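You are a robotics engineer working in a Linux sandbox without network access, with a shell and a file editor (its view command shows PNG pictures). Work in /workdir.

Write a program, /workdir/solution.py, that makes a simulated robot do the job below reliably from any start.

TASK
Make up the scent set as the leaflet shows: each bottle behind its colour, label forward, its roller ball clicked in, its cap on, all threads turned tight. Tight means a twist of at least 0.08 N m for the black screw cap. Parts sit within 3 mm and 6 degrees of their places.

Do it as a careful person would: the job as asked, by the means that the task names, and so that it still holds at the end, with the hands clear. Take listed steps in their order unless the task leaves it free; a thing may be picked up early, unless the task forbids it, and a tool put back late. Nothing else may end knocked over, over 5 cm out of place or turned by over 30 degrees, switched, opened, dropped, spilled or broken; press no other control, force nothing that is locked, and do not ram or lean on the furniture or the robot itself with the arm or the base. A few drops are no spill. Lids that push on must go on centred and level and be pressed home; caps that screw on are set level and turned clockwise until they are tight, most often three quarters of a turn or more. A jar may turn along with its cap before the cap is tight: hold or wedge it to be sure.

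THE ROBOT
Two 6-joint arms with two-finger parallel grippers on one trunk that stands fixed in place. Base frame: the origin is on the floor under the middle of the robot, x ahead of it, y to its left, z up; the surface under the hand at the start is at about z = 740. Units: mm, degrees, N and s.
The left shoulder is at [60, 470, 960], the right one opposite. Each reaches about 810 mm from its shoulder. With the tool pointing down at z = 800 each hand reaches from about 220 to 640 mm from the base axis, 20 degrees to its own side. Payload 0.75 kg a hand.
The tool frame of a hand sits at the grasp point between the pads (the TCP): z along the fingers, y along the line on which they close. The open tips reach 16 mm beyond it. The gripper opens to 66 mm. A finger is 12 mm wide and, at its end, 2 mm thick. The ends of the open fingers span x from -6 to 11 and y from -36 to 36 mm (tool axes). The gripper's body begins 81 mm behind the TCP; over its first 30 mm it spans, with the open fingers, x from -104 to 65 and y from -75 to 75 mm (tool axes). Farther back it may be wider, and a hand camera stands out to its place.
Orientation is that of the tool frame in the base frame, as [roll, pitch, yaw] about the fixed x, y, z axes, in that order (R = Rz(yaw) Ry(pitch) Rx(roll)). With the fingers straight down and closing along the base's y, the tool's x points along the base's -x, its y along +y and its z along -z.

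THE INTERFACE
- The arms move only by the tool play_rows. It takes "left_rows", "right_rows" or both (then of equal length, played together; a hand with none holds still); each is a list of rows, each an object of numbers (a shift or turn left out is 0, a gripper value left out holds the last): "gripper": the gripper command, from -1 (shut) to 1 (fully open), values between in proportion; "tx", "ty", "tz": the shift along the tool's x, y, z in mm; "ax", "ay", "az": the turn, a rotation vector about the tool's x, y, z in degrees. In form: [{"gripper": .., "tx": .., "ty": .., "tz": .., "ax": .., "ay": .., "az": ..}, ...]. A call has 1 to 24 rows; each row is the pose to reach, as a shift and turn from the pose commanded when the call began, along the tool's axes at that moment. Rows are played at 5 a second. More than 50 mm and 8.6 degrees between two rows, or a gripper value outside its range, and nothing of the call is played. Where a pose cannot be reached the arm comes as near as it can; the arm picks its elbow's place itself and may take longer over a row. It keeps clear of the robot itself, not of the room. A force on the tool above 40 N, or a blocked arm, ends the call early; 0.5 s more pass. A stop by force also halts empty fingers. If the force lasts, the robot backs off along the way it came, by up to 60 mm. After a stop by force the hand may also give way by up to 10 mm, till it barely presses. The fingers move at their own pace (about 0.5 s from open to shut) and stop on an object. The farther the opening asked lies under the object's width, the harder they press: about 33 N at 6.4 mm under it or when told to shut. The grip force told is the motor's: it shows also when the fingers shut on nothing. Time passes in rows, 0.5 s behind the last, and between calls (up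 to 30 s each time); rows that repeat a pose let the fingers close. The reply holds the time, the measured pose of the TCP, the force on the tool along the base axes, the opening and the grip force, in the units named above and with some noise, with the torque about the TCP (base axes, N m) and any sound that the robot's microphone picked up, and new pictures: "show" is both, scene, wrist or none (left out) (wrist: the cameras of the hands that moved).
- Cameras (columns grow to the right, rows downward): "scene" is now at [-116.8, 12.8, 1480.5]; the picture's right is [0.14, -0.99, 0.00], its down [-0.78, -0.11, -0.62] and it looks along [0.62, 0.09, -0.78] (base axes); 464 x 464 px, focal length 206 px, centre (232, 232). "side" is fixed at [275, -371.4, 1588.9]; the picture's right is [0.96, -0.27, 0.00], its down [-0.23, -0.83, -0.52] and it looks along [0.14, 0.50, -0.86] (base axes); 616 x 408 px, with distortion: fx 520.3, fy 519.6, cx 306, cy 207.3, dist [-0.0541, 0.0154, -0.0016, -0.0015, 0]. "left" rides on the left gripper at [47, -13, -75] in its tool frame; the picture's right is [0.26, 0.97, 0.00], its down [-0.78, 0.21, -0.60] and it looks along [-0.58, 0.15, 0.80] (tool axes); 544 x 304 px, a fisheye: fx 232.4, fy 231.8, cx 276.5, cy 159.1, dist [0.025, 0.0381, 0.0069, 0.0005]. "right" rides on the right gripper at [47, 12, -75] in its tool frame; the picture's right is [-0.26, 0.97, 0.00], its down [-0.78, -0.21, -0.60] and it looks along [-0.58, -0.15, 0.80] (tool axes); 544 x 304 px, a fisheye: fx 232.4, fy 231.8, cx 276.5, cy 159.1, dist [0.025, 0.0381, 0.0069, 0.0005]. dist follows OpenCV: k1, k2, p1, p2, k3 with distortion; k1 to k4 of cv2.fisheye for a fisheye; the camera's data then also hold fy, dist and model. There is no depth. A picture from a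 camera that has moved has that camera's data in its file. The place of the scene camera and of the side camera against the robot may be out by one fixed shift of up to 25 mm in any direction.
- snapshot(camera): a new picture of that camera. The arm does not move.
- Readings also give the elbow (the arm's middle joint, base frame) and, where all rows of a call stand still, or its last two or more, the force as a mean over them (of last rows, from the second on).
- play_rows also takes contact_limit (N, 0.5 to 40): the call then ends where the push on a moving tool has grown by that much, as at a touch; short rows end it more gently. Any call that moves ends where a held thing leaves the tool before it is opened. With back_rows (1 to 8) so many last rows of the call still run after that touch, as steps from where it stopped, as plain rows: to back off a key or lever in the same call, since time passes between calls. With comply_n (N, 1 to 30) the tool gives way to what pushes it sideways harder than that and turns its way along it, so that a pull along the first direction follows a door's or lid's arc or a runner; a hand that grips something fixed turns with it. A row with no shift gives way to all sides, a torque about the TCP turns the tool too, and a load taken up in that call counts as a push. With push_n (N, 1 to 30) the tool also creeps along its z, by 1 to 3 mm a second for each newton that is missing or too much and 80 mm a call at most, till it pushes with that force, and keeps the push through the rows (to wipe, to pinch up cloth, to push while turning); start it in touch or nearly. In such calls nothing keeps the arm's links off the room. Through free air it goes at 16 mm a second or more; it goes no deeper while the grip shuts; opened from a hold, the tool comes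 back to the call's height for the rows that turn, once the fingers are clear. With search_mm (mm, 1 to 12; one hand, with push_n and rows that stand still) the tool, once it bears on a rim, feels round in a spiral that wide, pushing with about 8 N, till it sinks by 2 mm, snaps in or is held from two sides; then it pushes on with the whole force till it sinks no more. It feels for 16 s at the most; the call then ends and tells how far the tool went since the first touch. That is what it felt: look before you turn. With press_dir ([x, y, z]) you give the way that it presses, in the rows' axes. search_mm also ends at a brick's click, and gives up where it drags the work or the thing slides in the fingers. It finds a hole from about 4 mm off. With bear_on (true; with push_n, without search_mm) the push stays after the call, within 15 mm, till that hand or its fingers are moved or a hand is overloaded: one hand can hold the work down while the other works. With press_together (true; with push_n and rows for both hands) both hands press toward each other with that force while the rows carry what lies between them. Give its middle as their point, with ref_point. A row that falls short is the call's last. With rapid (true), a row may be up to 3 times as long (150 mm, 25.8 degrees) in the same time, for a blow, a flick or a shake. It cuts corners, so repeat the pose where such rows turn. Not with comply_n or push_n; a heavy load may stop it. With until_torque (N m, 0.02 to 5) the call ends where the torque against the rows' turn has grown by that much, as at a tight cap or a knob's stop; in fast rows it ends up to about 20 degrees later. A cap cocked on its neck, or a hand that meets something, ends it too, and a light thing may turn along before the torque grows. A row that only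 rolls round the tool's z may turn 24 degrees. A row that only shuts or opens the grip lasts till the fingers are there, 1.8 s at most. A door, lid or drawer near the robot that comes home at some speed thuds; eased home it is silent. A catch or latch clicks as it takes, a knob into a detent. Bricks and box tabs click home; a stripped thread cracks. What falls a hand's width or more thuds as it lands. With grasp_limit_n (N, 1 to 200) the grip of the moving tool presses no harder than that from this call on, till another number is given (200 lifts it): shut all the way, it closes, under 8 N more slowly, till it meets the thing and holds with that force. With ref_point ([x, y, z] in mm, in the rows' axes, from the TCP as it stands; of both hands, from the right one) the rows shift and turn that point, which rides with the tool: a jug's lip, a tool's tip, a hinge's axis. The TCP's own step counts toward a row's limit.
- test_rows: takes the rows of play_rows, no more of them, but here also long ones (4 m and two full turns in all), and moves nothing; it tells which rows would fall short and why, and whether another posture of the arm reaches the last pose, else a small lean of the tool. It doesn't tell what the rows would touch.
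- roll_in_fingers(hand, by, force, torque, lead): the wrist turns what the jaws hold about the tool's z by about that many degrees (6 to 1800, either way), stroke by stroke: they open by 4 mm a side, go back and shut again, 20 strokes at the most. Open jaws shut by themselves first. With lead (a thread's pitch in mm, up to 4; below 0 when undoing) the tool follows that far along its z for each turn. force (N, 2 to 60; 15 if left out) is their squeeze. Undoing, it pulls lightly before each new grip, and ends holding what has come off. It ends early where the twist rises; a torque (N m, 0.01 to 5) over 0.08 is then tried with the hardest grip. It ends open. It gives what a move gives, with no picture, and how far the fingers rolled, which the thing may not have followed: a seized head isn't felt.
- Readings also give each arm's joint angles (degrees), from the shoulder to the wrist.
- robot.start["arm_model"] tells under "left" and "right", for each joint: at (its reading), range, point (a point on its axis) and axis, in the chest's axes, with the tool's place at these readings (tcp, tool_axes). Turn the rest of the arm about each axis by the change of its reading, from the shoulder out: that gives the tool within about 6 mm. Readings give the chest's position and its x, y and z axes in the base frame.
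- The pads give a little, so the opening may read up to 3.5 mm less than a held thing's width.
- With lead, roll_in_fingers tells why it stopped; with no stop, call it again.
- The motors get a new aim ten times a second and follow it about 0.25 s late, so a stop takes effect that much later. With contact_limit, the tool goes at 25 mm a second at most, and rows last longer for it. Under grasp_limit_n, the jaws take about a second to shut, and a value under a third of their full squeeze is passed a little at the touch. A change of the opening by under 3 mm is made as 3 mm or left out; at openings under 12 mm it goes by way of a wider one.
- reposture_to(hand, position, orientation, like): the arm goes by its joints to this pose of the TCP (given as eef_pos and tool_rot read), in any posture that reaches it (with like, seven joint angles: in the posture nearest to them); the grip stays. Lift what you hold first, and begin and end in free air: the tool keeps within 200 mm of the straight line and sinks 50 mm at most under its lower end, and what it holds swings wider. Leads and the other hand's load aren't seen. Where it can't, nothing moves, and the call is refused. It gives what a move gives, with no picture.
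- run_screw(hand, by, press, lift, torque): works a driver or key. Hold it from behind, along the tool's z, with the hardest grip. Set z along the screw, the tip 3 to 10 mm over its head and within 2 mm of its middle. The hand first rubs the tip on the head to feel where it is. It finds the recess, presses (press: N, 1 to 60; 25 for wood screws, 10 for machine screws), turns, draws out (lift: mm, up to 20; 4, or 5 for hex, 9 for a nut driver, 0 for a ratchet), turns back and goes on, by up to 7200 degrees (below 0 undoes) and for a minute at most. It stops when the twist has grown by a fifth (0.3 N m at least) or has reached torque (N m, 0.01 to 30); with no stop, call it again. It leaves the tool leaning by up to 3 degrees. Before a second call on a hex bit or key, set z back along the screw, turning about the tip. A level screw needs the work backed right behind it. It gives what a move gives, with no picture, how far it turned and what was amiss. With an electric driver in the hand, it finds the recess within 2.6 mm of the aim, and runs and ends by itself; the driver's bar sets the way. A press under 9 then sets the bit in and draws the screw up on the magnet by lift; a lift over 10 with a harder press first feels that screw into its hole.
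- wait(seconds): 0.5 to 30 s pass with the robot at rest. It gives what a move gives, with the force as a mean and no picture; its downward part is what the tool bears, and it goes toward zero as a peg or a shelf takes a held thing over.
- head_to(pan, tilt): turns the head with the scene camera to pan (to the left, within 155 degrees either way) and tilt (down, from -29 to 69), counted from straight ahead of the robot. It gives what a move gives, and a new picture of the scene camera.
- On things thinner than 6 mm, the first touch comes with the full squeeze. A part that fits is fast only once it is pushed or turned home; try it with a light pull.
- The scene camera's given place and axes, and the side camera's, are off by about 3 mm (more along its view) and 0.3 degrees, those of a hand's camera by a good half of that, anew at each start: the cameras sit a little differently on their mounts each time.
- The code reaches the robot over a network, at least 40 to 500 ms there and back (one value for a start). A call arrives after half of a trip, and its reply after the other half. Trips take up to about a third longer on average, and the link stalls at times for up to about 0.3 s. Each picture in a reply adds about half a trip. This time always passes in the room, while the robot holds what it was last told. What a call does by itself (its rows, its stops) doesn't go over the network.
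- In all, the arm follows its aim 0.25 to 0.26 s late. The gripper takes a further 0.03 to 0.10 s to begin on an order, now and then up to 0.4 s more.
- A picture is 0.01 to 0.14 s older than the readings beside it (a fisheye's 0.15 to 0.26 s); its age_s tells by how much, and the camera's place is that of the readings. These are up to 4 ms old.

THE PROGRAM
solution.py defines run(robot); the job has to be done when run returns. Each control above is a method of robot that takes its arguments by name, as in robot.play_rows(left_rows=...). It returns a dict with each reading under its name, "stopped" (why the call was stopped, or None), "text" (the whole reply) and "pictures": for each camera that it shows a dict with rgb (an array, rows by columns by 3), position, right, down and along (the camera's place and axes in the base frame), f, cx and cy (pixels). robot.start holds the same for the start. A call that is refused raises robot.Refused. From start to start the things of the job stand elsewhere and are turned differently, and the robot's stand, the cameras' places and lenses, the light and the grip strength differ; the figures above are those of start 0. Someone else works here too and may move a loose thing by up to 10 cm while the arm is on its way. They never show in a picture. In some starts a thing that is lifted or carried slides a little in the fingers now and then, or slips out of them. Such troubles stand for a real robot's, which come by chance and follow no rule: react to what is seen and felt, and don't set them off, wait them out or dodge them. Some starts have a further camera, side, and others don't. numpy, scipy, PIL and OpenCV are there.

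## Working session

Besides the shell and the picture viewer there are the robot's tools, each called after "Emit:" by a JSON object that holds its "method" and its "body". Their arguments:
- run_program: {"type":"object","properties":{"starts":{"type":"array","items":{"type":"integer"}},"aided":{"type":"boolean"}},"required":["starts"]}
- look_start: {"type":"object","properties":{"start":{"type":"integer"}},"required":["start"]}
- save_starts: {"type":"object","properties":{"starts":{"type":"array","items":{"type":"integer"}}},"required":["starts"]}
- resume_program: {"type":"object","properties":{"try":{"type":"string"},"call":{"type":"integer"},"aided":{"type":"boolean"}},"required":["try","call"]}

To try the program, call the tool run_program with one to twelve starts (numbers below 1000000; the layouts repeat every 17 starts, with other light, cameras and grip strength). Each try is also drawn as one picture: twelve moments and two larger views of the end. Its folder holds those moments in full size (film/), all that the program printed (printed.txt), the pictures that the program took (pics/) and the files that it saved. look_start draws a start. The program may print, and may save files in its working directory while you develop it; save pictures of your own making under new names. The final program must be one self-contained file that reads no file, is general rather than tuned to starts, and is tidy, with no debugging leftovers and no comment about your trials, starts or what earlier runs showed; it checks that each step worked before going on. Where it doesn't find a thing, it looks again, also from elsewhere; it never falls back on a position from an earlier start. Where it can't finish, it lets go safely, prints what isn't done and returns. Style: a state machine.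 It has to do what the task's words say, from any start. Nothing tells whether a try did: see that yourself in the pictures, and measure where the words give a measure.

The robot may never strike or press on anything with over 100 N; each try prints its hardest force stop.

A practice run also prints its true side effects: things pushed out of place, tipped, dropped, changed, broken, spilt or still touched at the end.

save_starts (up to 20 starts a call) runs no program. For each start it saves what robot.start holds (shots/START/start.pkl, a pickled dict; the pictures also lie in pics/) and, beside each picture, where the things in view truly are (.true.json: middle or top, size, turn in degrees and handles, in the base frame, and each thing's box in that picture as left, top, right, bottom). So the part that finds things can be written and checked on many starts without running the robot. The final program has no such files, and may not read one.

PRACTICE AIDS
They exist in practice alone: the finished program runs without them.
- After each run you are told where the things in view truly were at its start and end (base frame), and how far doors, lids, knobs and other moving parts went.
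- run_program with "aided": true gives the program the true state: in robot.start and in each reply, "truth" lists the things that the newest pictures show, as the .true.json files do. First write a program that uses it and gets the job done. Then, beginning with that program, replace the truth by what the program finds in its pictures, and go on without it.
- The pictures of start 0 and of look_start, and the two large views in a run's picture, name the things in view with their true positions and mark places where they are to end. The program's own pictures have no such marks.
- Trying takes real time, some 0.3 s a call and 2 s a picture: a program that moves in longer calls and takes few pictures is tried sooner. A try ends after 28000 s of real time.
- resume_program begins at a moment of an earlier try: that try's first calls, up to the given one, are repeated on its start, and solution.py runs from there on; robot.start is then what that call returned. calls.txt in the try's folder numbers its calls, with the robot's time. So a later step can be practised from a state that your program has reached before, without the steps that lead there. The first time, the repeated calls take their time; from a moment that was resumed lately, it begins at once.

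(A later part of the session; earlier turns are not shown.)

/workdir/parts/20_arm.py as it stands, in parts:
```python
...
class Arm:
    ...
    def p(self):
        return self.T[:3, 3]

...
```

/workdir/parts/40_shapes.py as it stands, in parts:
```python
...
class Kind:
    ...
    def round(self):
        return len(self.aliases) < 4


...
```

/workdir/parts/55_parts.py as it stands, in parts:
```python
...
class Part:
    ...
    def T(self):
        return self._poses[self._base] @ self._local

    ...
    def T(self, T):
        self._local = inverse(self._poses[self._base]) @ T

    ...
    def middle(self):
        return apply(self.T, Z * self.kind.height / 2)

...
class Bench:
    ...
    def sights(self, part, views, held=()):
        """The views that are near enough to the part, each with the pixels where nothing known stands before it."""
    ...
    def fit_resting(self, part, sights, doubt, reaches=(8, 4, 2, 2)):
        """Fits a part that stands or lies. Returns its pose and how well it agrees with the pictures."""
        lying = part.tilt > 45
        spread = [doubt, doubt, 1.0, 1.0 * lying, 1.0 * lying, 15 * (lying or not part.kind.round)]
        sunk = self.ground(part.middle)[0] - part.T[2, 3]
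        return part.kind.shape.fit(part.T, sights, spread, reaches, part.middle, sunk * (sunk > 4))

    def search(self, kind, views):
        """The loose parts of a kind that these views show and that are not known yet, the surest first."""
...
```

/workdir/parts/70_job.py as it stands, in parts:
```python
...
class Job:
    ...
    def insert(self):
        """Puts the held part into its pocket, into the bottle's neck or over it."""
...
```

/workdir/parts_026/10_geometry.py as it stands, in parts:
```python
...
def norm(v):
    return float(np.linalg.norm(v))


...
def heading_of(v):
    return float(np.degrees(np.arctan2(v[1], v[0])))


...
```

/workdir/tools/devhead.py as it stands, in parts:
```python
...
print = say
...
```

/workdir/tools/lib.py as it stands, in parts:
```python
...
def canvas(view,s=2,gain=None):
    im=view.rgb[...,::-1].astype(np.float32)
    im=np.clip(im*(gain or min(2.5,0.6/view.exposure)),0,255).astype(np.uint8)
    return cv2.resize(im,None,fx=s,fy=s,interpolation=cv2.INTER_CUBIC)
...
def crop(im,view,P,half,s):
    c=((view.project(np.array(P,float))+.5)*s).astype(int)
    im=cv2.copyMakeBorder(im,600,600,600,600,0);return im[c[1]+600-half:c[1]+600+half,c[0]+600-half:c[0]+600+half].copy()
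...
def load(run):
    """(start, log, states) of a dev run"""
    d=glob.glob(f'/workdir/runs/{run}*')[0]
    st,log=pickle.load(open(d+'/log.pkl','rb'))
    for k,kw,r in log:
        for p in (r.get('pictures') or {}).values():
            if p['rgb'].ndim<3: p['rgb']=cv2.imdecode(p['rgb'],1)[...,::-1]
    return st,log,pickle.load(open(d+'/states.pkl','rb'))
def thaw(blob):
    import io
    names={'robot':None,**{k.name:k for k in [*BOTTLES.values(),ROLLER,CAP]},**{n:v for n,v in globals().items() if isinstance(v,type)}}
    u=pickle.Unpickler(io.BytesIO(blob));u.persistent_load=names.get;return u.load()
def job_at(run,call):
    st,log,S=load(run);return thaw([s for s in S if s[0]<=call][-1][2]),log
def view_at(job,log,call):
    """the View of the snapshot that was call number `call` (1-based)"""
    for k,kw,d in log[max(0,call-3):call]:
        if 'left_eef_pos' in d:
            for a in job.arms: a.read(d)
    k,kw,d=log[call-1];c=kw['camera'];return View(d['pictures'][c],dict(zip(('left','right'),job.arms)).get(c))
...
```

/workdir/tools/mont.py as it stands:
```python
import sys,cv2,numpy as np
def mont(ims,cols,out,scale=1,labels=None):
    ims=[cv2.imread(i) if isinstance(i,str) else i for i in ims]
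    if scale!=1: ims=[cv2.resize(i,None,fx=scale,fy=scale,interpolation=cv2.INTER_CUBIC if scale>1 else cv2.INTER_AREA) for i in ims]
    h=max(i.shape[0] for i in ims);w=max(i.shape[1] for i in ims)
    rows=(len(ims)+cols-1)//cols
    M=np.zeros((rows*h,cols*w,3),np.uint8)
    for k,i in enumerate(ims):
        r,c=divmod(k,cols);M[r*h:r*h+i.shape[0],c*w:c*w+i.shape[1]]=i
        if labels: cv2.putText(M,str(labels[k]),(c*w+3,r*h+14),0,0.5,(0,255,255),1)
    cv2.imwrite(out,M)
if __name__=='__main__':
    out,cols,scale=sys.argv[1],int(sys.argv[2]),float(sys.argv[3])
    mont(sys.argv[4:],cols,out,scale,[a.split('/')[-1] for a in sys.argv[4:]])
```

```bash
cd /workdir; cat parts/30_vision.py parts/50_survey.py; cat exp/drop.py exp/stop.py tools/devhead.py
```

```text
# ---------------------------------------------------------------- pictures

HUES = {"blue": (216, 17, 0.2), "green": (145, 38, 0.2), "purple": (260, 26, 0.19),  # middle, spread, least saturation
        "pink": (336, 28, 0.15), "orange": (24, 16, 0.55), "wood": (33, 16, 0.22)}
TINTS = {"like pink": (0.52, 0.32, 0.39), "like green": (0.2, 0.42, 0.27), "like purple": (0.3, 0.23, 0.45),
         "like orange": (0.57, 0.33, 0.14)}


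def tones_of(colour):
    return np.log(np.asarray(colour, np.float32) + 0.1) * 1.5


def chroma_of(tones):
    return tones - tones.mean(axis=-1, keepdims=True)


def camera_pose(picture):
    axes = np.array([picture["right"], picture["down"], picture["along"]]).T
    return pose(picture["position"], Rotation.from_matrix(axes).as_matrix())


def white_balance(picture):
    """The gains that make the bright, nearly colourless things in a picture grey."""
    colour = cv2.GaussianBlur(picture["rgb"].astype(np.float32) / 255, (0, 0), 1.5)
    hue, saturation, value = cv2.split(cv2.cvtColor(colour, cv2.COLOR_RGB2HSV))
    pale = (saturation < np.where(np.abs(hue - 210) < 40, 0.15, 0.28)) & (value > 0.3) & (value < 0.97)
    if pale.sum() < 300:
        return np.ones(3, np.float32)
    grey = np.median(colour[pale & (value >= np.percentile(value[pale], 85))], axis=0)
    return grey.mean() / grey


class View:
    """A picture with its camera. Cues are maps of how much each pixel looks like something."""

    def __init__(self, picture, arm=None):
        self.rgb, self.arm = picture["rgb"], arm
        self.focal = np.array([picture["f"], picture.get("fy", picture["f"])])
        self.centre = np.array([picture["cx"], picture["cy"]]) - 0.5
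        self.fisheye = picture["dist"] if picture.get("model") == "fisheye" else None
        self.T = camera_pose(picture)
        colour = self.rgb.astype(np.float32) / 255 * (arm.balance if arm else white_balance(picture))
        self.linear = cv2.GaussianBlur(colour ** 2.2, (0, 0), 0.7)
        colour = cv2.GaussianBlur(colour, (0, 0), 0.9)
        self.hue, self.saturation, self.value = cv2.split(cv2.cvtColor(colour, cv2.COLOR_RGB2HSV))
        self.tones = tones_of(colour)
        self._cues = {}
        self.free = np.zeros(self.value.shape, np.uint8)
        self.free[3:-3, 3:-3] = 1
        if arm:
            self.reading = arm.joints_for(self.T @ inverse(arm.mount), arm.reading)
            self.width = arm.width
            self.refresh()
            self._mask_hand()
        table = (self.cue("wood") > 0.5) & (self.value > 0.15) & (self.free > 0)
        board = (self.cue("blue") > 0.5) & (self.value > 0.15) & (self.free > 0)
        levels = np.r_[self.value[table], 1.2 * self.value[board]]
        self.exposure = float(np.median(levels)) if len(levels) > 200 else 0.5

    def refresh(self):
        """Places a hand's camera by the newest calibration."""
        self.T = self.arm.forward(self.reading + self.arm.offsets) @ self.arm.eye

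    def in_hand(self):
        """The same view in the tool's axes."""
        view = copy.copy(self)
        view.T = self.arm.eye
        return view

    @property
    def eye(self):
        return self.T[:3, 3]

    @property
    def tool(self):
        return self.T @ inverse(self.arm.eye)

    def _mask_hand(self):
        rim = np.zeros_like(self.free)
        cv2.circle(rim, tuple(int(c) for c in self.centre), int(1.16 * self.focal[0]), 1, -1)
        fingers = np.zeros_like(self.free)
        for side, piece in itertools.product((-1, 1), FINGER):
            self.paint(fingers, apply(self.tool, (piece + Y * self.width / 2) * [1, side, 1]))
        self.free &= rim & ~cv2.dilate(fingers, np.ones((7, 7), np.uint8))

    def project(self, points):
        P = (points - self.eye) @ self.T[:3, :3]
        if self.fisheye is None:
            return P[..., :2] / np.maximum(P[..., 2:], 1) * self.focal + self.centre
        off_axis = np.hypot(P[..., 0], P[..., 1]) + 1e-9
        angle = np.minimum(np.arctan2(off_axis, P[..., 2]), 1.7)
        return P[..., :2] * (self._bent(angle) / off_axis)[..., None] * self.focal + self.centre

    def _bent(self, angle):
        k, square = self.fisheye, angle * angle
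        return angle * (1 + square * (k[0] + square * (k[1] + square * (k[2] + square * k[3]))))

    def on_level(self, pixels, z):
        """Where the rays through these pixels meet the height z."""
        m = (np.asarray(pixels, float) - self.centre) / self.focal
        if self.fisheye is not None:
            radius = np.linalg.norm(m, axis=-1, keepdims=True) + 1e-9
            angles = np.linspace(0, 1.5, 300)
            m = m * np.tan(np.interp(radius, self._bent(angles), angles)) / radius
        rays = np.concatenate([m, np.ones_like(m[..., :1])], -1) @ self.T[:3, :3].T
        return self.eye + rays * (z - self.eye[2]) / np.minimum(rays[..., 2:], -1e-3)

    def cue(self, name):
        if name not in self._cues:
            if name in HUES:
                middle, spread, least = HUES[name]
                cue = ramp(np.abs(wrap(self.hue - middle)), spread + 5, spread - 5)
                cue = cue * ramp(self.saturation, least - 0.06, least + 0.06) * ramp(self.value, 0.05, 0.1)
            elif name in TINTS:
                cue = -3 * np.linalg.norm(chroma_of(self.tones - tones_of(TINTS[name])), axis=-1)
            elif name == "white":
                cue = ramp(self.saturation, 0.27, 0.15) * ramp(self.value / self.exposure, 0.45, 0.75)
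            elif name == "plain":
                cue = -4 * self.saturation
            elif name == "black":
                chroma = self.saturation * self.value / self.exposure
                cue = ramp(self.value / self.exposure, 0.8, 0.6) * ramp(chroma, 0.17, 0.09)
            else:
                cue = -np.log(self.value + 0.03) * 1.5
            self._cues[name] = cue.astype(np.float32)
        return self._cues[name]

    def sample(self, image, points):
        """The image's values at these points in the room; 0 outside the picture."""
        pixels = self.project(points).astype(np.float32)
        blend = cv2.INTER_LINEAR if image.dtype.kind == "f" else cv2.INTER_NEAREST
        values = cv2.remap(image, pixels.reshape(-1, pixels.shape[-2], 2), None, blend)
        return values.reshape(pixels.shape[:-1] + image.shape[2:])

    def paint(self, mask, corners):
        """Marks the pixels that a convex body covers."""
        points, _ = silhouette(corners, self.eye, 6.0)
        cv2.fillPoly(mask, [np.clip(self.project(points), -2000, 2000).round().astype(np.int32)], 1)

    def free_of(self, bodies):
        """The free pixels that none of these convex bodies covers."""
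        covered = np.zeros_like(self.free)
        for corners in bodies:
            self.paint(covered, corners)
        return self.free & ~cv2.dilate(covered, np.ones((5, 5), np.uint8))

    def find_edges(self, points, normals, cue, reach, free):
        """Looks along each normal for the place where a cue ends.

        Returns how far off it lies in pixels, whether it could be seen, and whether it was found.
        """
        pixel = normals * np.linalg.norm(points - self.eye, axis=1, keepdims=True) / self.focal[0]
        steps = np.arange(-reach - 2, reach + 2.01, 0.5)
        line = points[:, None] + pixel[:, None] * steps[:, None]
        visible = self.sample(free, line) > 0
        profile = self.sample(self.tones if cue == "any" else self.cue(cue), line)
        fall = (profile[:, :-8] + profile[:, 2:-6] - profile[:, 6:-2] - profile[:, 8:]) / 2
        fall = (np.linalg.norm(2 * fall - fall.mean(-1, keepdims=True), axis=-1) if cue == "any" else fall) * (visible[:, :-8] & visible[:, 8:])
        best = np.argmax(fall * np.exp(-0.3 * (steps[4:-4] / reach) ** 2), axis=1)
        rows = np.arange(len(points))
        offset, found = steps[4:-4][best], fall[rows, best] > 0.3
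        if reach <= 3:
            offset = offset + self._sharpest(points + pixel * offset[:, None], pixel)
        return offset, visible[:, len(steps) // 2], found

    def _sharpest(self, points, pixel):
        """How far from each point, to a fraction of a pixel, the colour changes fastest."""
        steps = np.arange(-2.5, 2.51, 0.5)
        line = points[:, None] + pixel[:, None] * steps[:, None]
        colours = self.sample(self.linear, line)
        slope = np.einsum("nsc,nc->ns", colours[:, 2:] - colours[:, :-2], colours[:, -2] - colours[:, 1])
        peak, rows = np.argmax(slope[:, 1:-1], axis=1) + 1, np.arange(len(points))
        a, b, c = slope[rows, peak - 1], slope[rows, peak], slope[rows, peak + 1]
        return steps[1:-1][peak] + 0.5 * np.clip(0.5 * (a - c) / np.minimum(a - 2 * b + c, -1e-12), -1, 1)


def hull_edges(corners, eye):
    """The edges that outline a convex body as seen from the eye, with the outward normals of their sight planes."""
    rays = unit(corners - eye)
    axis = max((-Z, unit(rays.mean(0))), key=lambda a: (rays @ a).min())
    side = unit(np.cross(axis, X if abs(axis[0]) < 0.9 else Y))
    flat = np.c_[rays @ side, rays @ np.cross(axis, side)] / np.maximum(rays @ axis, 1e-3)[:, None]
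    order = cv2.convexHull((flat * 1000).astype(np.float32), returnPoints=False).ravel()
    a, b = corners[order], corners[np.roll(order, -1)]
    normals = unit(np.cross(a - eye, b - eye))
    return a, b, -normals * np.sign(normals @ (corners.mean(0) - eye))[:, None]


def silhouette(corners, eye, spacing):
    """Evenly spaced points on a convex body's outline, with their outward normals."""
    a, b, normals = hull_edges(corners, eye)
    lengths = np.linalg.norm(np.cross(b - a, unit((a + b) / 2 - eye)), axis=1) + 1e-9
    ends = np.cumsum(lengths)
    count = max(12, int(ends[-1] / spacing))
    along = (np.arange(count) + 0.5) * ends[-1] / count
    i = np.searchsorted(ends, along)
    return b[i] + (a - b)[i] * ((ends[i] - along) / lengths[i])[:, None], normals[i]


def covered_by(corners, eye, points, margin):
    """Which points lie, as seen from the eye, within a convex body's outline grown by the margin."""
    return ((points - eye) @ hull_edges(corners, eye)[2].T).max(axis=-1) < margin


def robust_step(rows, offsets, scale, covariance, moved):
    """One step of a fit with a Gaussian prior, from which the fit has moved already. Outliers are given no weight."""
    step = np.zeros(len(covariance))
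    prior = np.linalg.inv(covariance)
    for width in (4, 2, 1, 1):
        weights = 1 / (1 + ((offsets - rows @ step) / (scale * width)) ** 2) ** 2 / max(scale, 0.8) ** 2
        information = prior + rows.T @ (rows * weights[:, None])
        step = np.linalg.solve(information, rows.T @ (weights * offsets) - prior @ moved)
    return step, np.linalg.inv(information)


def twist_rows(view, points, normals, origin):
    """How many pixels each edge point moves along its normal for a twist about the origin."""
    pixels = view.focal[0] / np.linalg.norm(points - view.eye, axis=1, keepdims=True)
    return np.c_[normals, np.cross(points - origin, normals) * RAD] * pixels


# ---------------------------------------------------------------- calibration and the large things

class Survey:
    """A Kalman filter over both arms' joint offsets and camera mounts, the board's pose and the block's pose."""

    SLOTS = {"left": 0, "right": 12, "board": 24, "block": 30}
    JITTER = np.array([0.3, 0.3, 0.3, 0.15, 0.15, 0.1])  # what the arm model leaves unexplained in one picture

    def __init__(self, arms):
        self.arms = arms
        arm = np.array([1.2, 0.6, 0.8, 3, 2, 2.5, 1.7, 1.7, 2.5, 0.2, 0.2, 0.2])
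        self.covariance = np.diag(np.r_[arm, arm, np.ones(12)] ** 2)
        self.poses = {}

    def place(self, name, T, spread):
        """Starts afresh with the pose of the board or the block."""
        span = slice(self.SLOTS[name], self.SLOTS[name] + 6)
        self.covariance[span], self.covariance[:, span] = 0, 0
        self.covariance[span, span] = np.diag(np.square(spread))
        self.poses[name] = T

    def doubt(self, name, spread):
        """Allows for the board or the block having moved by about so much."""
        span = slice(self.SLOTS[name], self.SLOTS[name] + 6)
        self.covariance[span, span] += np.diag(np.square(spread))

    def _rows(self, view, name, T, points, normals):
        arm, first = view.arm, self.SLOTS[view.arm.side]
        rows = np.zeros((len(points), 42))
        about_eye = twist_rows(view, points, normals, view.eye)
        tool = view.tool[:3, :3]
        rows[:, first:first + 6] = -about_eye @ arm.jacobian(view.reading + arm.offsets, view.eye)
        rows[:, first + 6:first + 12] = -about_eye @ block_diag(tool, tool)
        rows[:, self.SLOTS[name]:self.SLOTS[name] + 6] = twist_rows(view, points, normals, T[:3, 3])
        rows[:, 36:] = -twist_rows(view, points, normals, view.tool[:3, 3])
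        return rows

    def _state(self, view, change):
        """The camera's pose and the things' poses after a change of the state."""
        arm, first = view.arm, self.SLOTS[view.arm.side]
        offsets, eye = arm.offsets + change[first:first + 6], nudged(arm.eye, change[first + 6:first + 12])
        camera = nudged(arm.forward(view.reading + offsets), change[36:]) @ eye
        return camera, {name: nudged(T, change[self.SLOTS[name]:][:6]) for name, T in self.poses.items()}

    def update(self, view, name, hiding=(), seen_at=None):
        """Fits a hand camera's view of the board or the block, and takes it in if it agrees. Tells whether it did.

        seen_at is where the thing roughly appears, if that is far from where it is believed to be.
        """
        shape, weight, enough = {"board": (BOARD, 0.5, 0.45), "block": (BLOCK, 1.0, 0.68)}[name]
        prior, change = block_diag(self.covariance, np.diag(self.JITTER ** 2)), np.zeros(42)
        view.refresh()
        free, T = view.free_of(hiding), self.poses[name]
        points, normals = map(np.vstack, list(zip(*shape.edges(T, view.eye, 8.0)))[:2])
        rows = self._rows(view, name, T, points, normals)
        doubt = np.sqrt(np.sum(rows @ prior * rows, axis=1).max())
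        if seen_at is not None:
            shift = np.sum((apply(seen_at @ inverse(T), points) - points) * twist_rows(view, points, normals, X)[:, :3], axis=1)
            change, doubt = robust_step(rows, shift, 10.0, prior, change)[0], 4.0
        for reach in [reach for reach in (28, 14, 7) if reach < 5 * doubt] + [4, 2, 2]:
            view.T, poses = self._state(view, change)
            points, normals, offsets, in_sight = shape.measure(view, poses[name], reach, free, 8.0)
            rows = self._rows(view, name, poses[name], points, normals)
            step, posterior = robust_step(rows * weight, offsets * weight, reach / 4, prior, change)
            change += step
        if np.sum(np.abs(offsets) < 1.2) < enough * max(in_sight, 40) or change @ np.linalg.solve(prior, change) > 70:
            print("rejected", name, np.sum(np.abs(offsets) < 1.2), in_sight, change @ np.linalg.solve(prior, change))
            view.refresh()
            return False
        self._accept(view, change, posterior)
        return True

    def see_fingers(self, view):
        """Learns how the camera sits on its mount from where it sees the empty fingers."""
        arm, first = view.arm, self.SLOTS[view.arm.side] + 6
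        prior, change = block_diag(self.covariance, np.diag(self.JITTER ** 2)), np.zeros(42)
        for reach in (10, 6, 3, 2):
            view.T = nudged(arm.eye, change[first:first + 6])
            outlines = [silhouette((FINGER[0] + Y * view.width / 2) * [1, side, 1], view.eye, 3.0) for side in (-1, 1)]
            points, normals = map(np.vstack, zip(*outlines))
            offsets, _, found = view.find_edges(points, normals, "black", reach, np.ones_like(view.free))
            found &= points[:, 2] > -28
            rows = np.zeros((found.sum(), 42))
            rows[:, first:first + 6] = -twist_rows(view, points[found], normals[found], view.eye)
            step, posterior = robust_step(rows * 0.3, offsets[found] * 0.3, reach / 10, prior, change)
            change += step
        self._accept(view, change, posterior)

    def _accept(self, view, change, posterior):
        view.T, poses = self._state(view, change)
        self.poses.update(poses)
        self.covariance = posterior[:36, :36]
        for arm in self.arms:
            first = self.SLOTS[arm.side]
            arm.offsets, arm.eye = arm.offsets + change[first:first + 6], nudged(arm.eye, change[first + 6:first + 12])


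def best_match(view, layers, z, around, radius, yaws, cell, free=None):
    """Searches a level for a flat pattern.

    layers: (cue, [(x, y, length, width, weight)]), later rectangles drawn over earlier ones.
    Returns the best pose and its score, which is 1 for a perfect match that is all in sight.
    """
    size = max(np.hypot(abs(x) + length / 2, abs(y) + width / 2) for _, parts in layers for x, y, length, width, _ in parts)
    half, wide = int(size / cell) + 1, int((size + radius) / cell) + 1
    gx, gy = np.meshgrid(*[np.arange(-wide, wide + 1) * cell] * 2)
    grid = np.stack([around[0] + gx, around[1] + gy, np.full(gx.shape, z)], -1)
    seen = view.sample(view.free if free is None else free, grid)
    maps = [((2 * view.sample(view.cue(cue), grid) - 1) * seen).astype(np.float32) for cue, _ in layers]
    px, py = np.meshgrid(*[np.arange(-half, half + 1) * cell] * 2)
    best, best_score = None, -np.inf
    for yaw in yaws:
        c, s, _ = direction(yaw)
        u, v = c * px + s * py, c * py - s * px
        score, total = 0, 0
        for image, (_, parts) in zip(maps, layers):
            pattern = np.zeros(px.shape, np.float32)
            for x, y, length, width, weight in parts:
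                pattern[(np.abs(u - x) <= length / 2) & (np.abs(v - y) <= width / 2)] = weight
            score = score + cv2.matchTemplate(image, pattern, cv2.TM_CCORR)
            total += np.abs(pattern).sum()
        _, top, _, (i, j) = cv2.minMaxLoc(score / total)
        if top > best_score:
            best, best_score = upright(grid[j + half, i + half], yaw), top
    return best, best_score


BOARD_PATTERN = [("blue", [(0, 0, 250, 660, -1), (0, 0, 190, 600, 1)])]
BLOCK_PATTERN = [("white", [(0, 0, BLOCK_LENGTH + 30, BLOCK_WIDTH + 30, -0.5), (0, 0, BLOCK_LENGTH, BLOCK_WIDTH, 1)]
                  + [(*POCKETS[c][:2], 30, 30, -1) for c in COLOURS] + [(*PATCHES[c][:2], 30, 14, -1) for c in COLOURS])]
BLOCK_PATTERN += [(c, [(*PATCHES[c][:2], 28, 12, 3)]) for c in COLOURS]



STOP_TIME = 2600
_travel = Hand.travel
_plan = {}
def _dropping_travel(self, goal, opening=None):
    if not _plan:
        rng = np.random.default_rng(int(abs(sum(self.arm.robot.start["left_eef_pos"]) * 10)) + int(self.arm.robot.start["pictures"]["left"]["rgb"].sum()))
        _plan.update({k: [int(rng.integers(0, 4)), float(rng.uniform(0.0, 1.0))] for k in ("bottle", "ball", "cap")})
        print("DROP PLAN", _plan)
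    if self.held:
        entry = _plan[self.held.kind.name.split()[-1]]
        entry[0] -= 1
        if entry[0] == -1:
            body = np.vstack([hand_points(self.arm.width)] + self.held.kind.shape.corners(self.in_hand))
            up, across, down = self.planner.route(self.arm, goal, body, 25.0)
            path = up + across
            self.go(path[:max(1, int(len(path) * entry[1]))])
            print("DROPPING", self.held.kind.name, self.load[:3, 3])
            self.arm.rest(self.arm.width + 8); self.arm.rest(0)
            raise Trouble("test drop")
    return _travel(self, goal, opening)
Hand.travel = _dropping_travel
STOP_TIME = 1700


# ================================================================ development harness
import pickle, time, traceback, glob, io, builtins
np.set_printoptions(precision=2, suppress=True, linewidth=200)
OUT = open("out.txt", "w")
LOG, STATES, T0 = [], [], time.time()
def say(*a):
    builtins.print(f"[{len(LOG)}]", *[round(float(x), 2) if isinstance(x, (float, np.floating)) else x for x in a], file=OUT, flush=True)
print = say
cv2.setNumThreads(1)
def packed(d):
    if not d.get("pictures"): return {k: v for k, v in d.items() if k != "truth"}
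    opts = [cv2.IMWRITE_JPEG_QUALITY, 96, cv2.IMWRITE_JPEG_SAMPLING_FACTOR, cv2.IMWRITE_JPEG_SAMPLING_FACTOR_444]
    return {**d, "pictures": {c: {**p, "rgb": cv2.imencode(".jpg", np.ascontiguousarray(p["rgb"][..., ::-1]), opts)[1]} for c, p in d["pictures"].items()}}
class Recorder:
    def __init__(self, robot):
        self._robot, self.start, self.Refused = robot, robot.start, robot.Refused
        self.last = robot.start; self.time = robot.start["time"]
    def __getattr__(self, name):
        def call(**kw):
            try:
                d = getattr(self._robot, name)(**kw)
            except self.Refused as e:
                LOG.append((name, kw, {"refused": str(e)})); say("REFUSED", name, e); raise
            LOG.append((name, kw, packed(d))); self.last = d; self.time = d.get("time", self.time)
            if d.get("stopped"): say("STOPPED", name, d["stopped"][:150])
            if d.get("heard"): say("HEARD", d["heard"])
            return d
        return call
def _named():
    return {"robot": None, **{k.name: k for k in [*BOTTLES.values(), ROLLER, CAP]}, **{n: v for n, v in globals().items() if isinstance(v, type) and v.__module__ == Job.__module__}}
def freeze(job):
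    ids = {id(v): k for k, v in _named().items() if v is not None}; ids[id(job.robot)] = "robot"
    f = io.BytesIO(); p = pickle.Pickler(f); p.persistent_id = lambda o: ids.get(id(o)); p.dump(job); return f.getvalue()
def thaw(blob, robot):
    names = {**_named(), "robot": robot}
    u = pickle.Unpickler(io.BytesIO(blob)); u.persistent_load = names.get; return u.load()
def run(robot):
    rec = Recorder(robot)
    try:
        if globals().get("RESUME") and robot.start["time"] > 1:
            job = thaw(base64.b64decode(RESUME), rec); say("resumed in", job.state, robot.start["time"])
        else:
            job = Job(rec)
        if "experiment" in globals(): return experiment(job, rec)
        while job.state and job.state != globals().get("STOP_AT") and rec.time < globals().get("STOP_TIME", 1e9):
            STATES.append((len(LOG), job.state, freeze(job))); say("==", job.state, job.colour, "t=%.0f" % rec.time, "real %.0f cpu %.0f" % (time.time() - T0, time.process_time()))
            job.step()
    except Exception:
        traceback.print_exc(file=OUT); traceback.print_exc()
    finally:
        OUT.flush()
        try: STATES.append((len(LOG), job.state, freeze(job)))
        except Exception: pass
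        pickle.dump((robot.start, LOG), open("log.pkl", "wb")); pickle.dump(STATES, open("states.pkl", "wb"))
```

```bash
cd /workdir; cat tools/lib.py | head -80; cat tools/t_bias.py | head -50; cat tools/fate.py; ls runs | grep ^030
```

```text
import pickle,sys,time,types,glob,json,os
sys.path.insert(0,'/workdir/tools')
from mont import mont
for _f in sorted(glob.glob('/workdir/parts/*.py')):
    exec(compile(open(_f).read(),_f,'exec'))
np.set_printoptions(precision=2,suppress=True,linewidth=170)
def fake(n): return types.SimpleNamespace(start=pickle.load(open(f'/workdir/shots/{n}/start.pkl','rb')))
def truth(n):
    out=[]
    for f in sorted(glob.glob(f'/workdir/shots/{n}/pics/*.true.json')):
        for t in json.load(open(f))['things']:
            if not any(o['name']==t['name'] and o['centre']==t['centre'] for o in out): out.append(t)
    return out
def canvas(view,s=2,gain=None):
    im=view.rgb[...,::-1].astype(np.float32)
    im=np.clip(im*(gain or min(2.5,0.6/view.exposure)),0,255).astype(np.uint8)
    return cv2.resize(im,None,fx=s,fy=s,interpolation=cv2.INTER_CUBIC)
def dots(im,view,P,col=(0,0,255),s=2,r=0):
    for p in (view.project(np.asarray(P,float))+0.5)*s-0.5:
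        x,y=int(round(p[0])),int(round(p[1]))
        if 0<=x<im.shape[1] and 0<=y<im.shape[0]:
            if r: cv2.circle(im,(x,y),r,col,-1)
            else: im[y,x]=col
def draw(im,view,shape,T,col=(0,0,255),s=2,sp=1.0,r=0):
    for P,N,c in shape.edges(T,view.eye,sp): dots(im,view,P,col,s,r)
def kept(run):
    out=[]
    for k in pickle.load(open(glob.glob(f'/workdir/runs/{run}*/keep.pkl')[0],'rb')):
        v=View(k['picture']);v.T=k['T'];v.tag=k['tag'];v.toolT=k['tool'];v.width=k['width'];v.truth=k['truth'];out.append(v)
    return out
def crop(im,view,P,half,s):
    c=((view.project(np.array(P,float))+.5)*s).astype(int)
    im=cv2.copyMakeBorder(im,600,600,600,600,0);return im[c[1]+600-half:c[1]+600+half,c[0]+600-half:c[0]+600+half].copy()
def replay(n,run='010'):
    """views of a survey run, with the run's final calibration"""
    d=glob.glob(f'/workdir/runs/{run}_start{n}')[0]
    st,log=pickle.load(open(d+'/log.pkl','rb'));P,cal=pickle.load(open(d+'/survey.pkl','rb'))
    r=types.SimpleNamespace(start=st);arms={s:Arm(r,s) for s in('left','right')}
    for a,(o,e) in zip(arms.values(),cal): a.offsets,a.eye=o,e
    V=[];tr=list(st['truth'])
    for k,kw,d in log:
        if 'time' in d:
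            for a in arms.values(): a.read(d)
        if k=='snapshot':
            c=kw['camera'];V.append(View(d['pictures'][c],arms.get(c)))
            for t in d['truth']:
                if 'centre' in t and not any(o['name']==t['name'] and norm(np.array(o['centre'])-t['centre'])<5 for o in tr): tr.append(t)
    g=(P['block'][:3,3]-[t for t in tr if 'marble' in t['name']][0]['centre'])*[1,1,0]
    for t in tr: t['p']=np.array(t['centre'])+g
    return r,arms,P,V,tr
def showfit(shape,T,view,free,s=4,half=140,floor=-1e9):
    im=canvas(view,s);im[cv2.resize(free,None,fx=s,fy=s,interpolation=0)==0]//=2
    for P,N,c in shape.edges(T,view.eye,2.5*norm(T[:3,3]-view.eye)/view.focal[0]):
        off,vis,f=view.find_edges(P,N,c,2,free);ok=f&(abs(off)<1)&(P[:,2]>floor)
        for m,col in((ok,(0,255,0)),(f&~ok,(0,255,255)),(vis&~f,(0,0,255))):
            if m.any(): dots(im,view,P[m],col,s,1)
    return crop(im,view,np.vstack(shape.corners(T)).mean(0)[None][0],half,s)
def load(run):
    """(start, log, states) of a dev run"""
    d=glob.glob(f'/workdir/runs/{run}*')[0]
    st,log=pickle.load(open(d+'/log.pkl','rb'))
    for k,kw,r in log:
        for p in (r.get('pictures') or {}).values():
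            if p['rgb'].ndim<3: p['rgb']=cv2.imdecode(p['rgb'],1)[...,::-1]
    return st,log,pickle.load(open(d+'/states.pkl','rb'))
def thaw(blob):
    import io
    names={'robot':None,**{k.name:k for k in [*BOTTLES.values(),ROLLER,CAP]},**{n:v for n,v in globals().items() if isinstance(v,type)}}
    u=pickle.Unpickler(io.BytesIO(blob));u.persistent_load=names.get;return u.load()
def job_at(run,call):
    st,log,S=load(run);return thaw([s for s in S if s[0]<=call][-1][2]),log
def view_at(job,log,call):
    """the View of the snapshot that was call number `call` (1-based)"""
    for k,kw,d in log[max(0,call-3):call]:
        if 'left_eef_pos' in d:
            for a in job.arms: a.read(d)
    k,kw,d=log[call-1];c=kw['camera'];return View(d['pictures'][c],dict(zip(('left','right'),job.arms)).get(c))
def joint_log(run,side):
    """per call of that arm: (call, rows, command, reading, reply)"""
    st,log,S=load(run);arm=Arm(types.SimpleNamespace(start=st),side);C=arm.forward(arm.reading);cq=arm.reading.copy();out=[]
# believed against true offset of the held roller over the neck, with and without a new fit of the block and bottle
import sys; sys.path.insert(0,'/workdir/tools')
import lib
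from lib import *
lib.print=lambda *a:None
class Done(Exception): pass
class Replay:
    Refused=Done
    def __init__(s,log,i): s.log,s.i=log,i
    def __getattr__(s,name):
        def call(**kw):
            while s.log[s.i][0]=='reposture_to' and name!='reposture_to': s.i+=1
            if name=='reposture_to' and s.log[s.i][0]!=name: return [r for _,_,r in s.log[:s.i] if 'left_eef_pos' in r][-1]
            if s.log[s.i][0]!=name: raise Done()
            s.i+=1;return s.log[s.i-1][2]
        return call
R=[];sh=Hand.see_held
def hook(self,view):
    sh(self,view)
    b=job.bench.stacks[job.colour][-1];rim=apply(b.T,Z*75)
    if self.load[2,3]-rim[2]>12: return
    tr=rp.log[rp.i-1][2].get('truth',[])
    r=[t for t in tr if 'roller' in t['name'] and 836<t['centre'][2]<860];bt=[t for t in tr if t['name'].startswith(job.colour)]
    if not r or not bt or r[0]['tilt']>5: return
    true=np.subtract(r[0]['centre'],bt[0]['centre'])-[0,0,49.5];bel=apply(self.load,Z*12)-Z*12-rim
    B0,T0=job.bench.block,b.T
    job.see_block(view);d1=b.T[:3,3]-T0[:3,3]
    s=job.bench.sights(b,[view],job.hidden_by_load(view));T,sc=b.kind.shape.fit(b.T,s,[.7,.7,0,0,0,0],(4,2,2),sunk=40);d2=T[:3,3]-T0[:3,3]
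    job.survey.poses['block']=B0
    R.append((run,rp.i,true,bel,d1,d2,self.arm.T[:3,:3].copy(),self.lean,len(self.misses)))
Hand.see_held=hook
for d in sorted(sum([glob.glob(f'/workdir/runs/{r}*') for r in sys.argv[1:]],[])):
    run=os.path.basename(d);st,log,S=load(run)
    for a,n,blob in S:
        if n!='insert': continue
        job=thaw(blob)
        if job.kind is not ROLLER: continue
        rp=job.robot=Replay(log,a)
        for arm in job.arms: arm.robot=rp;arm._own_sag=arm.sag.copy();arm.in_step=arm.in_step
        job.hand.held_width=job.hand.arm.width
        try: job.insert()
        except (Done,Trouble): pass
pickle.dump(R,open('/workdir/v/bias.pkl','wb'))
# fate.py RUN_START kindword from to : the program's finds beside the truth of the parts of that kind that are not at rest in known places
import sys; sys.path.insert(0,'/workdir/tools')
from lib import *
import re
run,word,a,b=sys.argv[1],sys.argv[2],int(sys.argv[3]),int(sys.argv[4])
st,log=pickle.load(open(f'/workdir/runs/{run}/log.pkl','rb'))
ev=[];seen=[(t['centre'],t.get('tilt')) for t in st['truth'] if word in t['name']]
for c in range(1,b+1):
    for t in log[c-1][2].get('truth',[]) if c<=len(log) else []:
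        if word in t['name'] and not any(norm(np.subtract(t['centre'],s))<5 and abs(t.get('tilt')-u)<10 for s,u in seen):
            seen.append((t['centre'],t.get('tilt')))
            if c>=a: ev.append((c,f"   TRUTH {t['centre']} tilt {t.get('tilt')} yaw {t.get('yaw')}"))
last=''
for l in open(f'/workdir/runs/{run}/out.txt'):
    m=re.match(r'\[(\d+)\]\s+(.*)',l)
    if m and a<=int(m[1])<=b and re.match('found|see |Trouble|took|examine|DROP|HEARD|== set_down|== insert',m[2]) and m[2]!=last: ev.append((int(m[1]),re.sub(r'\s+',' ',m[2])[:100]));last=m[2]
for c,t in sorted(ev,key=lambda e:e[0]): print(c,t)
030_start187
030_start190
030_start203
030_start205
030_start209
```

```bash
cd /workdir; for d in runs/030_*; do echo "== $d"; grep -E "DROP|Trouble|not where|Not done" $d/out.txt | cut -c1-110 | awk '!s[substr($0,index($0," "))]++' | head -16; done
```

```text
== runs/030_start187
[4] DROP PLAN {'bottle': [2, 0.7285442709899308], 'ball': [0, 0.7276723775635621], 'cap': [1, 0.66303290378572
[148] DROPPING purple bottle [324.73  73.34 791.43]
[150] Trouble in insert: test drop
[153] The purple bottle is not where it was.
[179] Trouble in examine: it is not clear which way the purple bottle faces
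[218] DROPPING roller ball [299.31 -95.57 833.44]
[223] The roller ball is not where it was.
[366] DROPPING cap [340.5  -95.08 824.33]
[371] The cap is not where it was.
[543] Not done for the purple bottle: standing it in its pocket, clicking its roller ball in, screwing its cap
== runs/030_start190
[4] DROP PLAN {'bottle': [3, 0.43345159038767067], 'ball': [2, 0.19290886158673604], 'cap': [3, 0.819069350039
[173] DROPPING orange bottle [506.59 183.51 820.35]
[175] Trouble in insert: test drop
[178] The orange bottle is not where it was.
[296] DROPPING roller ball [487.94 -38.   789.56]
[301] The roller ball is not where it was.
[409] Trouble in fetch: the roller ball is out of reach
[589] Not done for the orange bottle: clicking its roller ball in, screwing its cap tight.
== runs/030_start203
[4] DROP PLAN {'bottle': [1, 0.2504090752791217], 'ball': [2, 0.20987927253997052], 'cap': [3, 0.4305205628476
[109] DROPPING green bottle [515.42 213.47 781.48]
[111] Trouble in insert: test drop
[270] DROPPING roller ball [474.46 -38.88 789.85]
[275] The roller ball is not where it was.
[314] Trouble in fetch: the roller ball is out of reach
[501] Not done for the orange bottle: clicking its roller ball in, screwing its cap tight.
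== runs/030_start205
[4] DROP PLAN {'bottle': [2, 0.6839897984943839], 'ball': [1, 0.08566427132601662], 'cap': [1, 0.8332546077577
[141] DROPPING purple bottle [339.73  59.97 786.95]
[143] Trouble in insert: test drop
[146] The purple bottle is not where it was.
[195] Trouble in find: no purple bottle is to be seen
[584] DROPPING roller ball [ 455.89 -149.38  790.03]
[589] The roller ball is not where it was.
[717] DROPPING cap [322.62 -84.12 845.74]
[722] The cap is not where it was.
[900] Not done for the purple bottle: standing it in its pocket, clicking its roller ball in, screwing its cap
== runs/030_start209
[4] DROP PLAN {'bottle': [1, 0.5062357924407778], 'ball': [3, 0.9695016420497619], 'cap': [0, 0.90005631959586
[106] DROPPING green bottle [422.63 115.58 787.14]
[108] Trouble in insert: test drop
[111] The green bottle is not where it was.
[276] Trouble in insert: the roller ball does not go into its place
[302] DROPPING roller ball [297.36 -37.53 849.98]
[307] The roller ball is not where it was.
[361] Trouble in insert: the block is not where it was
[538] DROPPING cap [296.73  43.8  856.52]
[543] The cap is not where it was.
[680] Trouble in examine: it is not clear which way the cap faces
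[744] Not done for the orange bottle: screwing its cap tight.
```

```bash
cd /workdir; cp -r parts parts_030; cat > tools/t_search.py <<'EOF'
# every triple of views of every find state: what search gives beside the truth
import sys; sys.path.insert(0,'/workdir/tools')
import lib
from lib import *
for d in sorted(sum([glob.glob(f'/workdir/runs/{r}*') for r in sys.argv[1:]],[])):
    run=os.path.basename(d);st,log,S=load(run);count=Counter()
    for (a,n,blob),(b,_,_) in zip(S,S[1:]):
        if n!='find': continue
        job=thaw(blob);count[job.kind.name]+=1
        if count[job.kind.name]>int(os.environ.get('N',2)): continue
        calls=[c for c in range(a+1,b+1) if log[c-1][0]=='snapshot']
        calls=calls[len(calls)%3:]
        for i in range(0,min(len(calls),int(os.environ.get('M',6))),3):
            views=[view_at(job,log,c) for c in calls[i:i+3]];t=time.time()
            found=job.bench.search(job.kind,views)
            word=job.kind.name.split()[0]
            tr={tuple(t['centre']):t for c in calls[i:i+3] for t in log[c-1][2].get('truth',[]) if word in t['name'] and 'centre' in t and t['name'].split()[-1]!='rack'}
            tr=[t for t in tr.values() if not any(p.kind is job.kind and norm((p.middle-t['centre'])[:2])<12 for p in job.bench.parts)]
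            sc=[round(job.bench.fit_resting(p,job.bench.sights(p,views),1,(2,))[1],2) for p in found]
            print(run[4:],calls[i],job.kind.name,'%.1fs'%(time.time()-t),'|',[(p.middle.round().tolist(),round(p.tilt),round(heading_of(p.T[:3,2])),float(s)) for p,s in zip(found,sc)],'| true',[(t['centre'],t.get('tilt')) for t in tr][:2])
EOF
python3 tools/t_search.py 030 | cut -c1-200; grep -h "  held" runs/02[89]*/out.txt runs/030*/out.txt | awk '{print int($4*20)/20}' | sort -n | uniq -c | tr '\n' ';'
```

```text
start187 155 purple bottle 1.3s | [] | true [([364.0, 106.0, 764.0], 78)]
start187 162 purple bottle 1.4s | [] | true [([364.0, 106.0, 764.0], 78)]
start187 225 roller ball 3.1s | [([300.0, -95.0, 786.0], 0, 100, 0.7)] | true [([299.0, -96.0, 786.0], 0)]
start187 374 cap 0.9s | [([271.0, -207.0, 751.0], 90, 96, 1.0)] | true [([271.0, -207.0, 753.0], 90)]
start190 180 orange bottle 0.6s | [([511.0, 238.0, 766.0], 90, 86, 0.91)] | true [([512.0, 231.0, 767.0], 90)]
start190 304 roller ball 3.0s | [([487.0, -35.0, 773.0], 90, -81, 0.6)] | true [([485.0, -43.0, 776.0], 0)]
start190 370 roller ball 1.1s | [] | true [([107.0, -55.0, 148.0], 90)]
start190 377 roller ball 0.7s | [] | true [([107.0, -55.0, 148.0], 90)]
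start203 277 roller ball 3.3s | [([558.0, -77.0, 761.0], 90, -44, 0.64)] | true [([558.0, -78.0, 761.0], 90)]
start205 149 purple bottle 1.6s | [] | true [([327.0, 78.0, 767.0], 65)]
start205 156 purple bottle 1.8s | [] | true [([327.0, 78.0, 767.0], 65)]
start205 199 purple bottle 0.1s | [] | true [([327.0, 78.0, 767.0], 65)]
start205 206 purple bottle 0.9s | [] | true [([327.0, 78.0, 767.0], 65)]
start205 592 roller ball 3.2s | [] | true [([454.0, -100.0, 763.0], 130), ([447.0, -97.0, 763.0], 130)]
start205 599 roller ball 3.8s | [([416.0, -75.0, 761.0], 90, -4, 0.56)] | true [([422.0, -87.0, 763.0], 130), ([414.0, -84.0, 763.0], 130)]
start205 724 cap 1.3s | [] | true [([330.0, -510.0, 753.0], 90)]
start205 731 cap 1.0s | [] | true [([330.0, -510.0, 753.0], 90)]
start209 113 green bottle 1.4s | [([346.0, 148.0, 752.0], 90, 127, 0.85)] | true [([343.0, 150.0, 754.0], 90)]
start209 310 roller ball 1.5s | [] | true [([246.0, 201.0, 748.0], 90)]
start209 317 roller ball 1.3s | [] | true [([246.0, 201.0, 748.0], 90)]
start209 546 cap 1.0s | [([349.0, -60.0, 750.0], 90, 148, 1.0)] | true [([347.0, -56.0, 753.0], 90)]
      2 0.2;      1 0.25;      2 0.3;      1 0.35;      3 0.4;      1 0.45;      2 0.5;      7 0.55;     11 0.6;     14 0.65;     19 0.7;     36 0.75;     53 0.8;     84 0.85;    142 0.9;    165 0.95;    100 1;
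```

```bash
cd /workdir; cat > /tmp/v.py <<'EOF'
import sys; sys.path.insert(0,'/workdir/tools')
from lib import *
ims=[]
for run,a,P in (('030_start187',155,[364,106,764]),('030_start205',149,[327,78,767]),('030_start205',599,[418,-85,763])):
    job,log=job_at(run,a)
    for c in [c for c in range(a,a+9) if log[c-1][0]=='snapshot'][:3]:
        v=view_at(job,log,c);ims.append(crop(canvas(v,2),v,P,130,2))
cv2.imwrite('/workdir/v/a.png',np.vstack([np.hstack(ims[i:i+3]) for i in (0,3,6)]))
EOF
python3 /tmp/v.py; python3 tools/fate.py 030_start205 roller 584 660 | cut -c1-110 | head -40
```

```text
584 DROPPING roller ball [ 455.89 -149.38 790.03]
586 Trouble in insert: test drop
592    TRUTH [454.0, -100.0, 763.0] tilt 130 yaw -82.0
594    TRUTH [447.0, -97.0, 763.0] tilt 130 yaw -82.0
596    TRUTH [438.0, -94.0, 763.0] tilt 130 yaw -82.0
599    TRUTH [422.0, -87.0, 763.0] tilt 130 yaw -82.0
601    TRUTH [414.0, -84.0, 763.0] tilt 130 yaw -82.0
603    TRUTH [406.0, -81.0, 763.0] tilt 130 yaw -82.0
603 found roller ball [416.11 -74.94 760.52] 90 [0.]
605 see roller ball 0.77 [-0.85 -0.27 -0.25 0. 0. 0. ]
608 took roller ball right 14.3 [-2.76 -0.02 25.95] [-1.91 0. 26.69]
609 == insert green t=1574 real 1976 cpu 65
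612    TRUTH [401.0, -79.0, 763.0] tilt 129 yaw -81.0
612    TRUTH [262.0, -42.0, 872.0] tilt 1 yaw 164.0
614    TRUTH [255.0, -51.0, 842.0] tilt 0 yaw 164.0
620 HEARD snap
624    TRUTH [254.0, -51.0, 829.0] tilt 0 yaw 164.0
626 see roller ball 0.84 [-1.29 0.53 -0.19 0. 0. 0. ]
631 took roller ball right 14.5 [-2.03 0.05 26.72] [-1.91 0. 26.69]
632 == insert orange t=1616 real 2069 cpu 66
636    TRUTH [251.0, 50.0, 869.0] tilt 1 yaw -1.0
638    TRUTH [251.0, 61.0, 843.0] tilt 0 yaw -1.0
646 HEARD snap
650    TRUTH [249.0, 59.0, 829.0] tilt 0 yaw -1.0
652 see cap 1.0 [-0.06 -0.03 0.26 -0. 0. -0. ]
655 took cap right 23.4 [ 0.26 0.06 31.35] [ 1. -0. 31.]
656 == insert pink t=1664 real 2161 cpu 67
```

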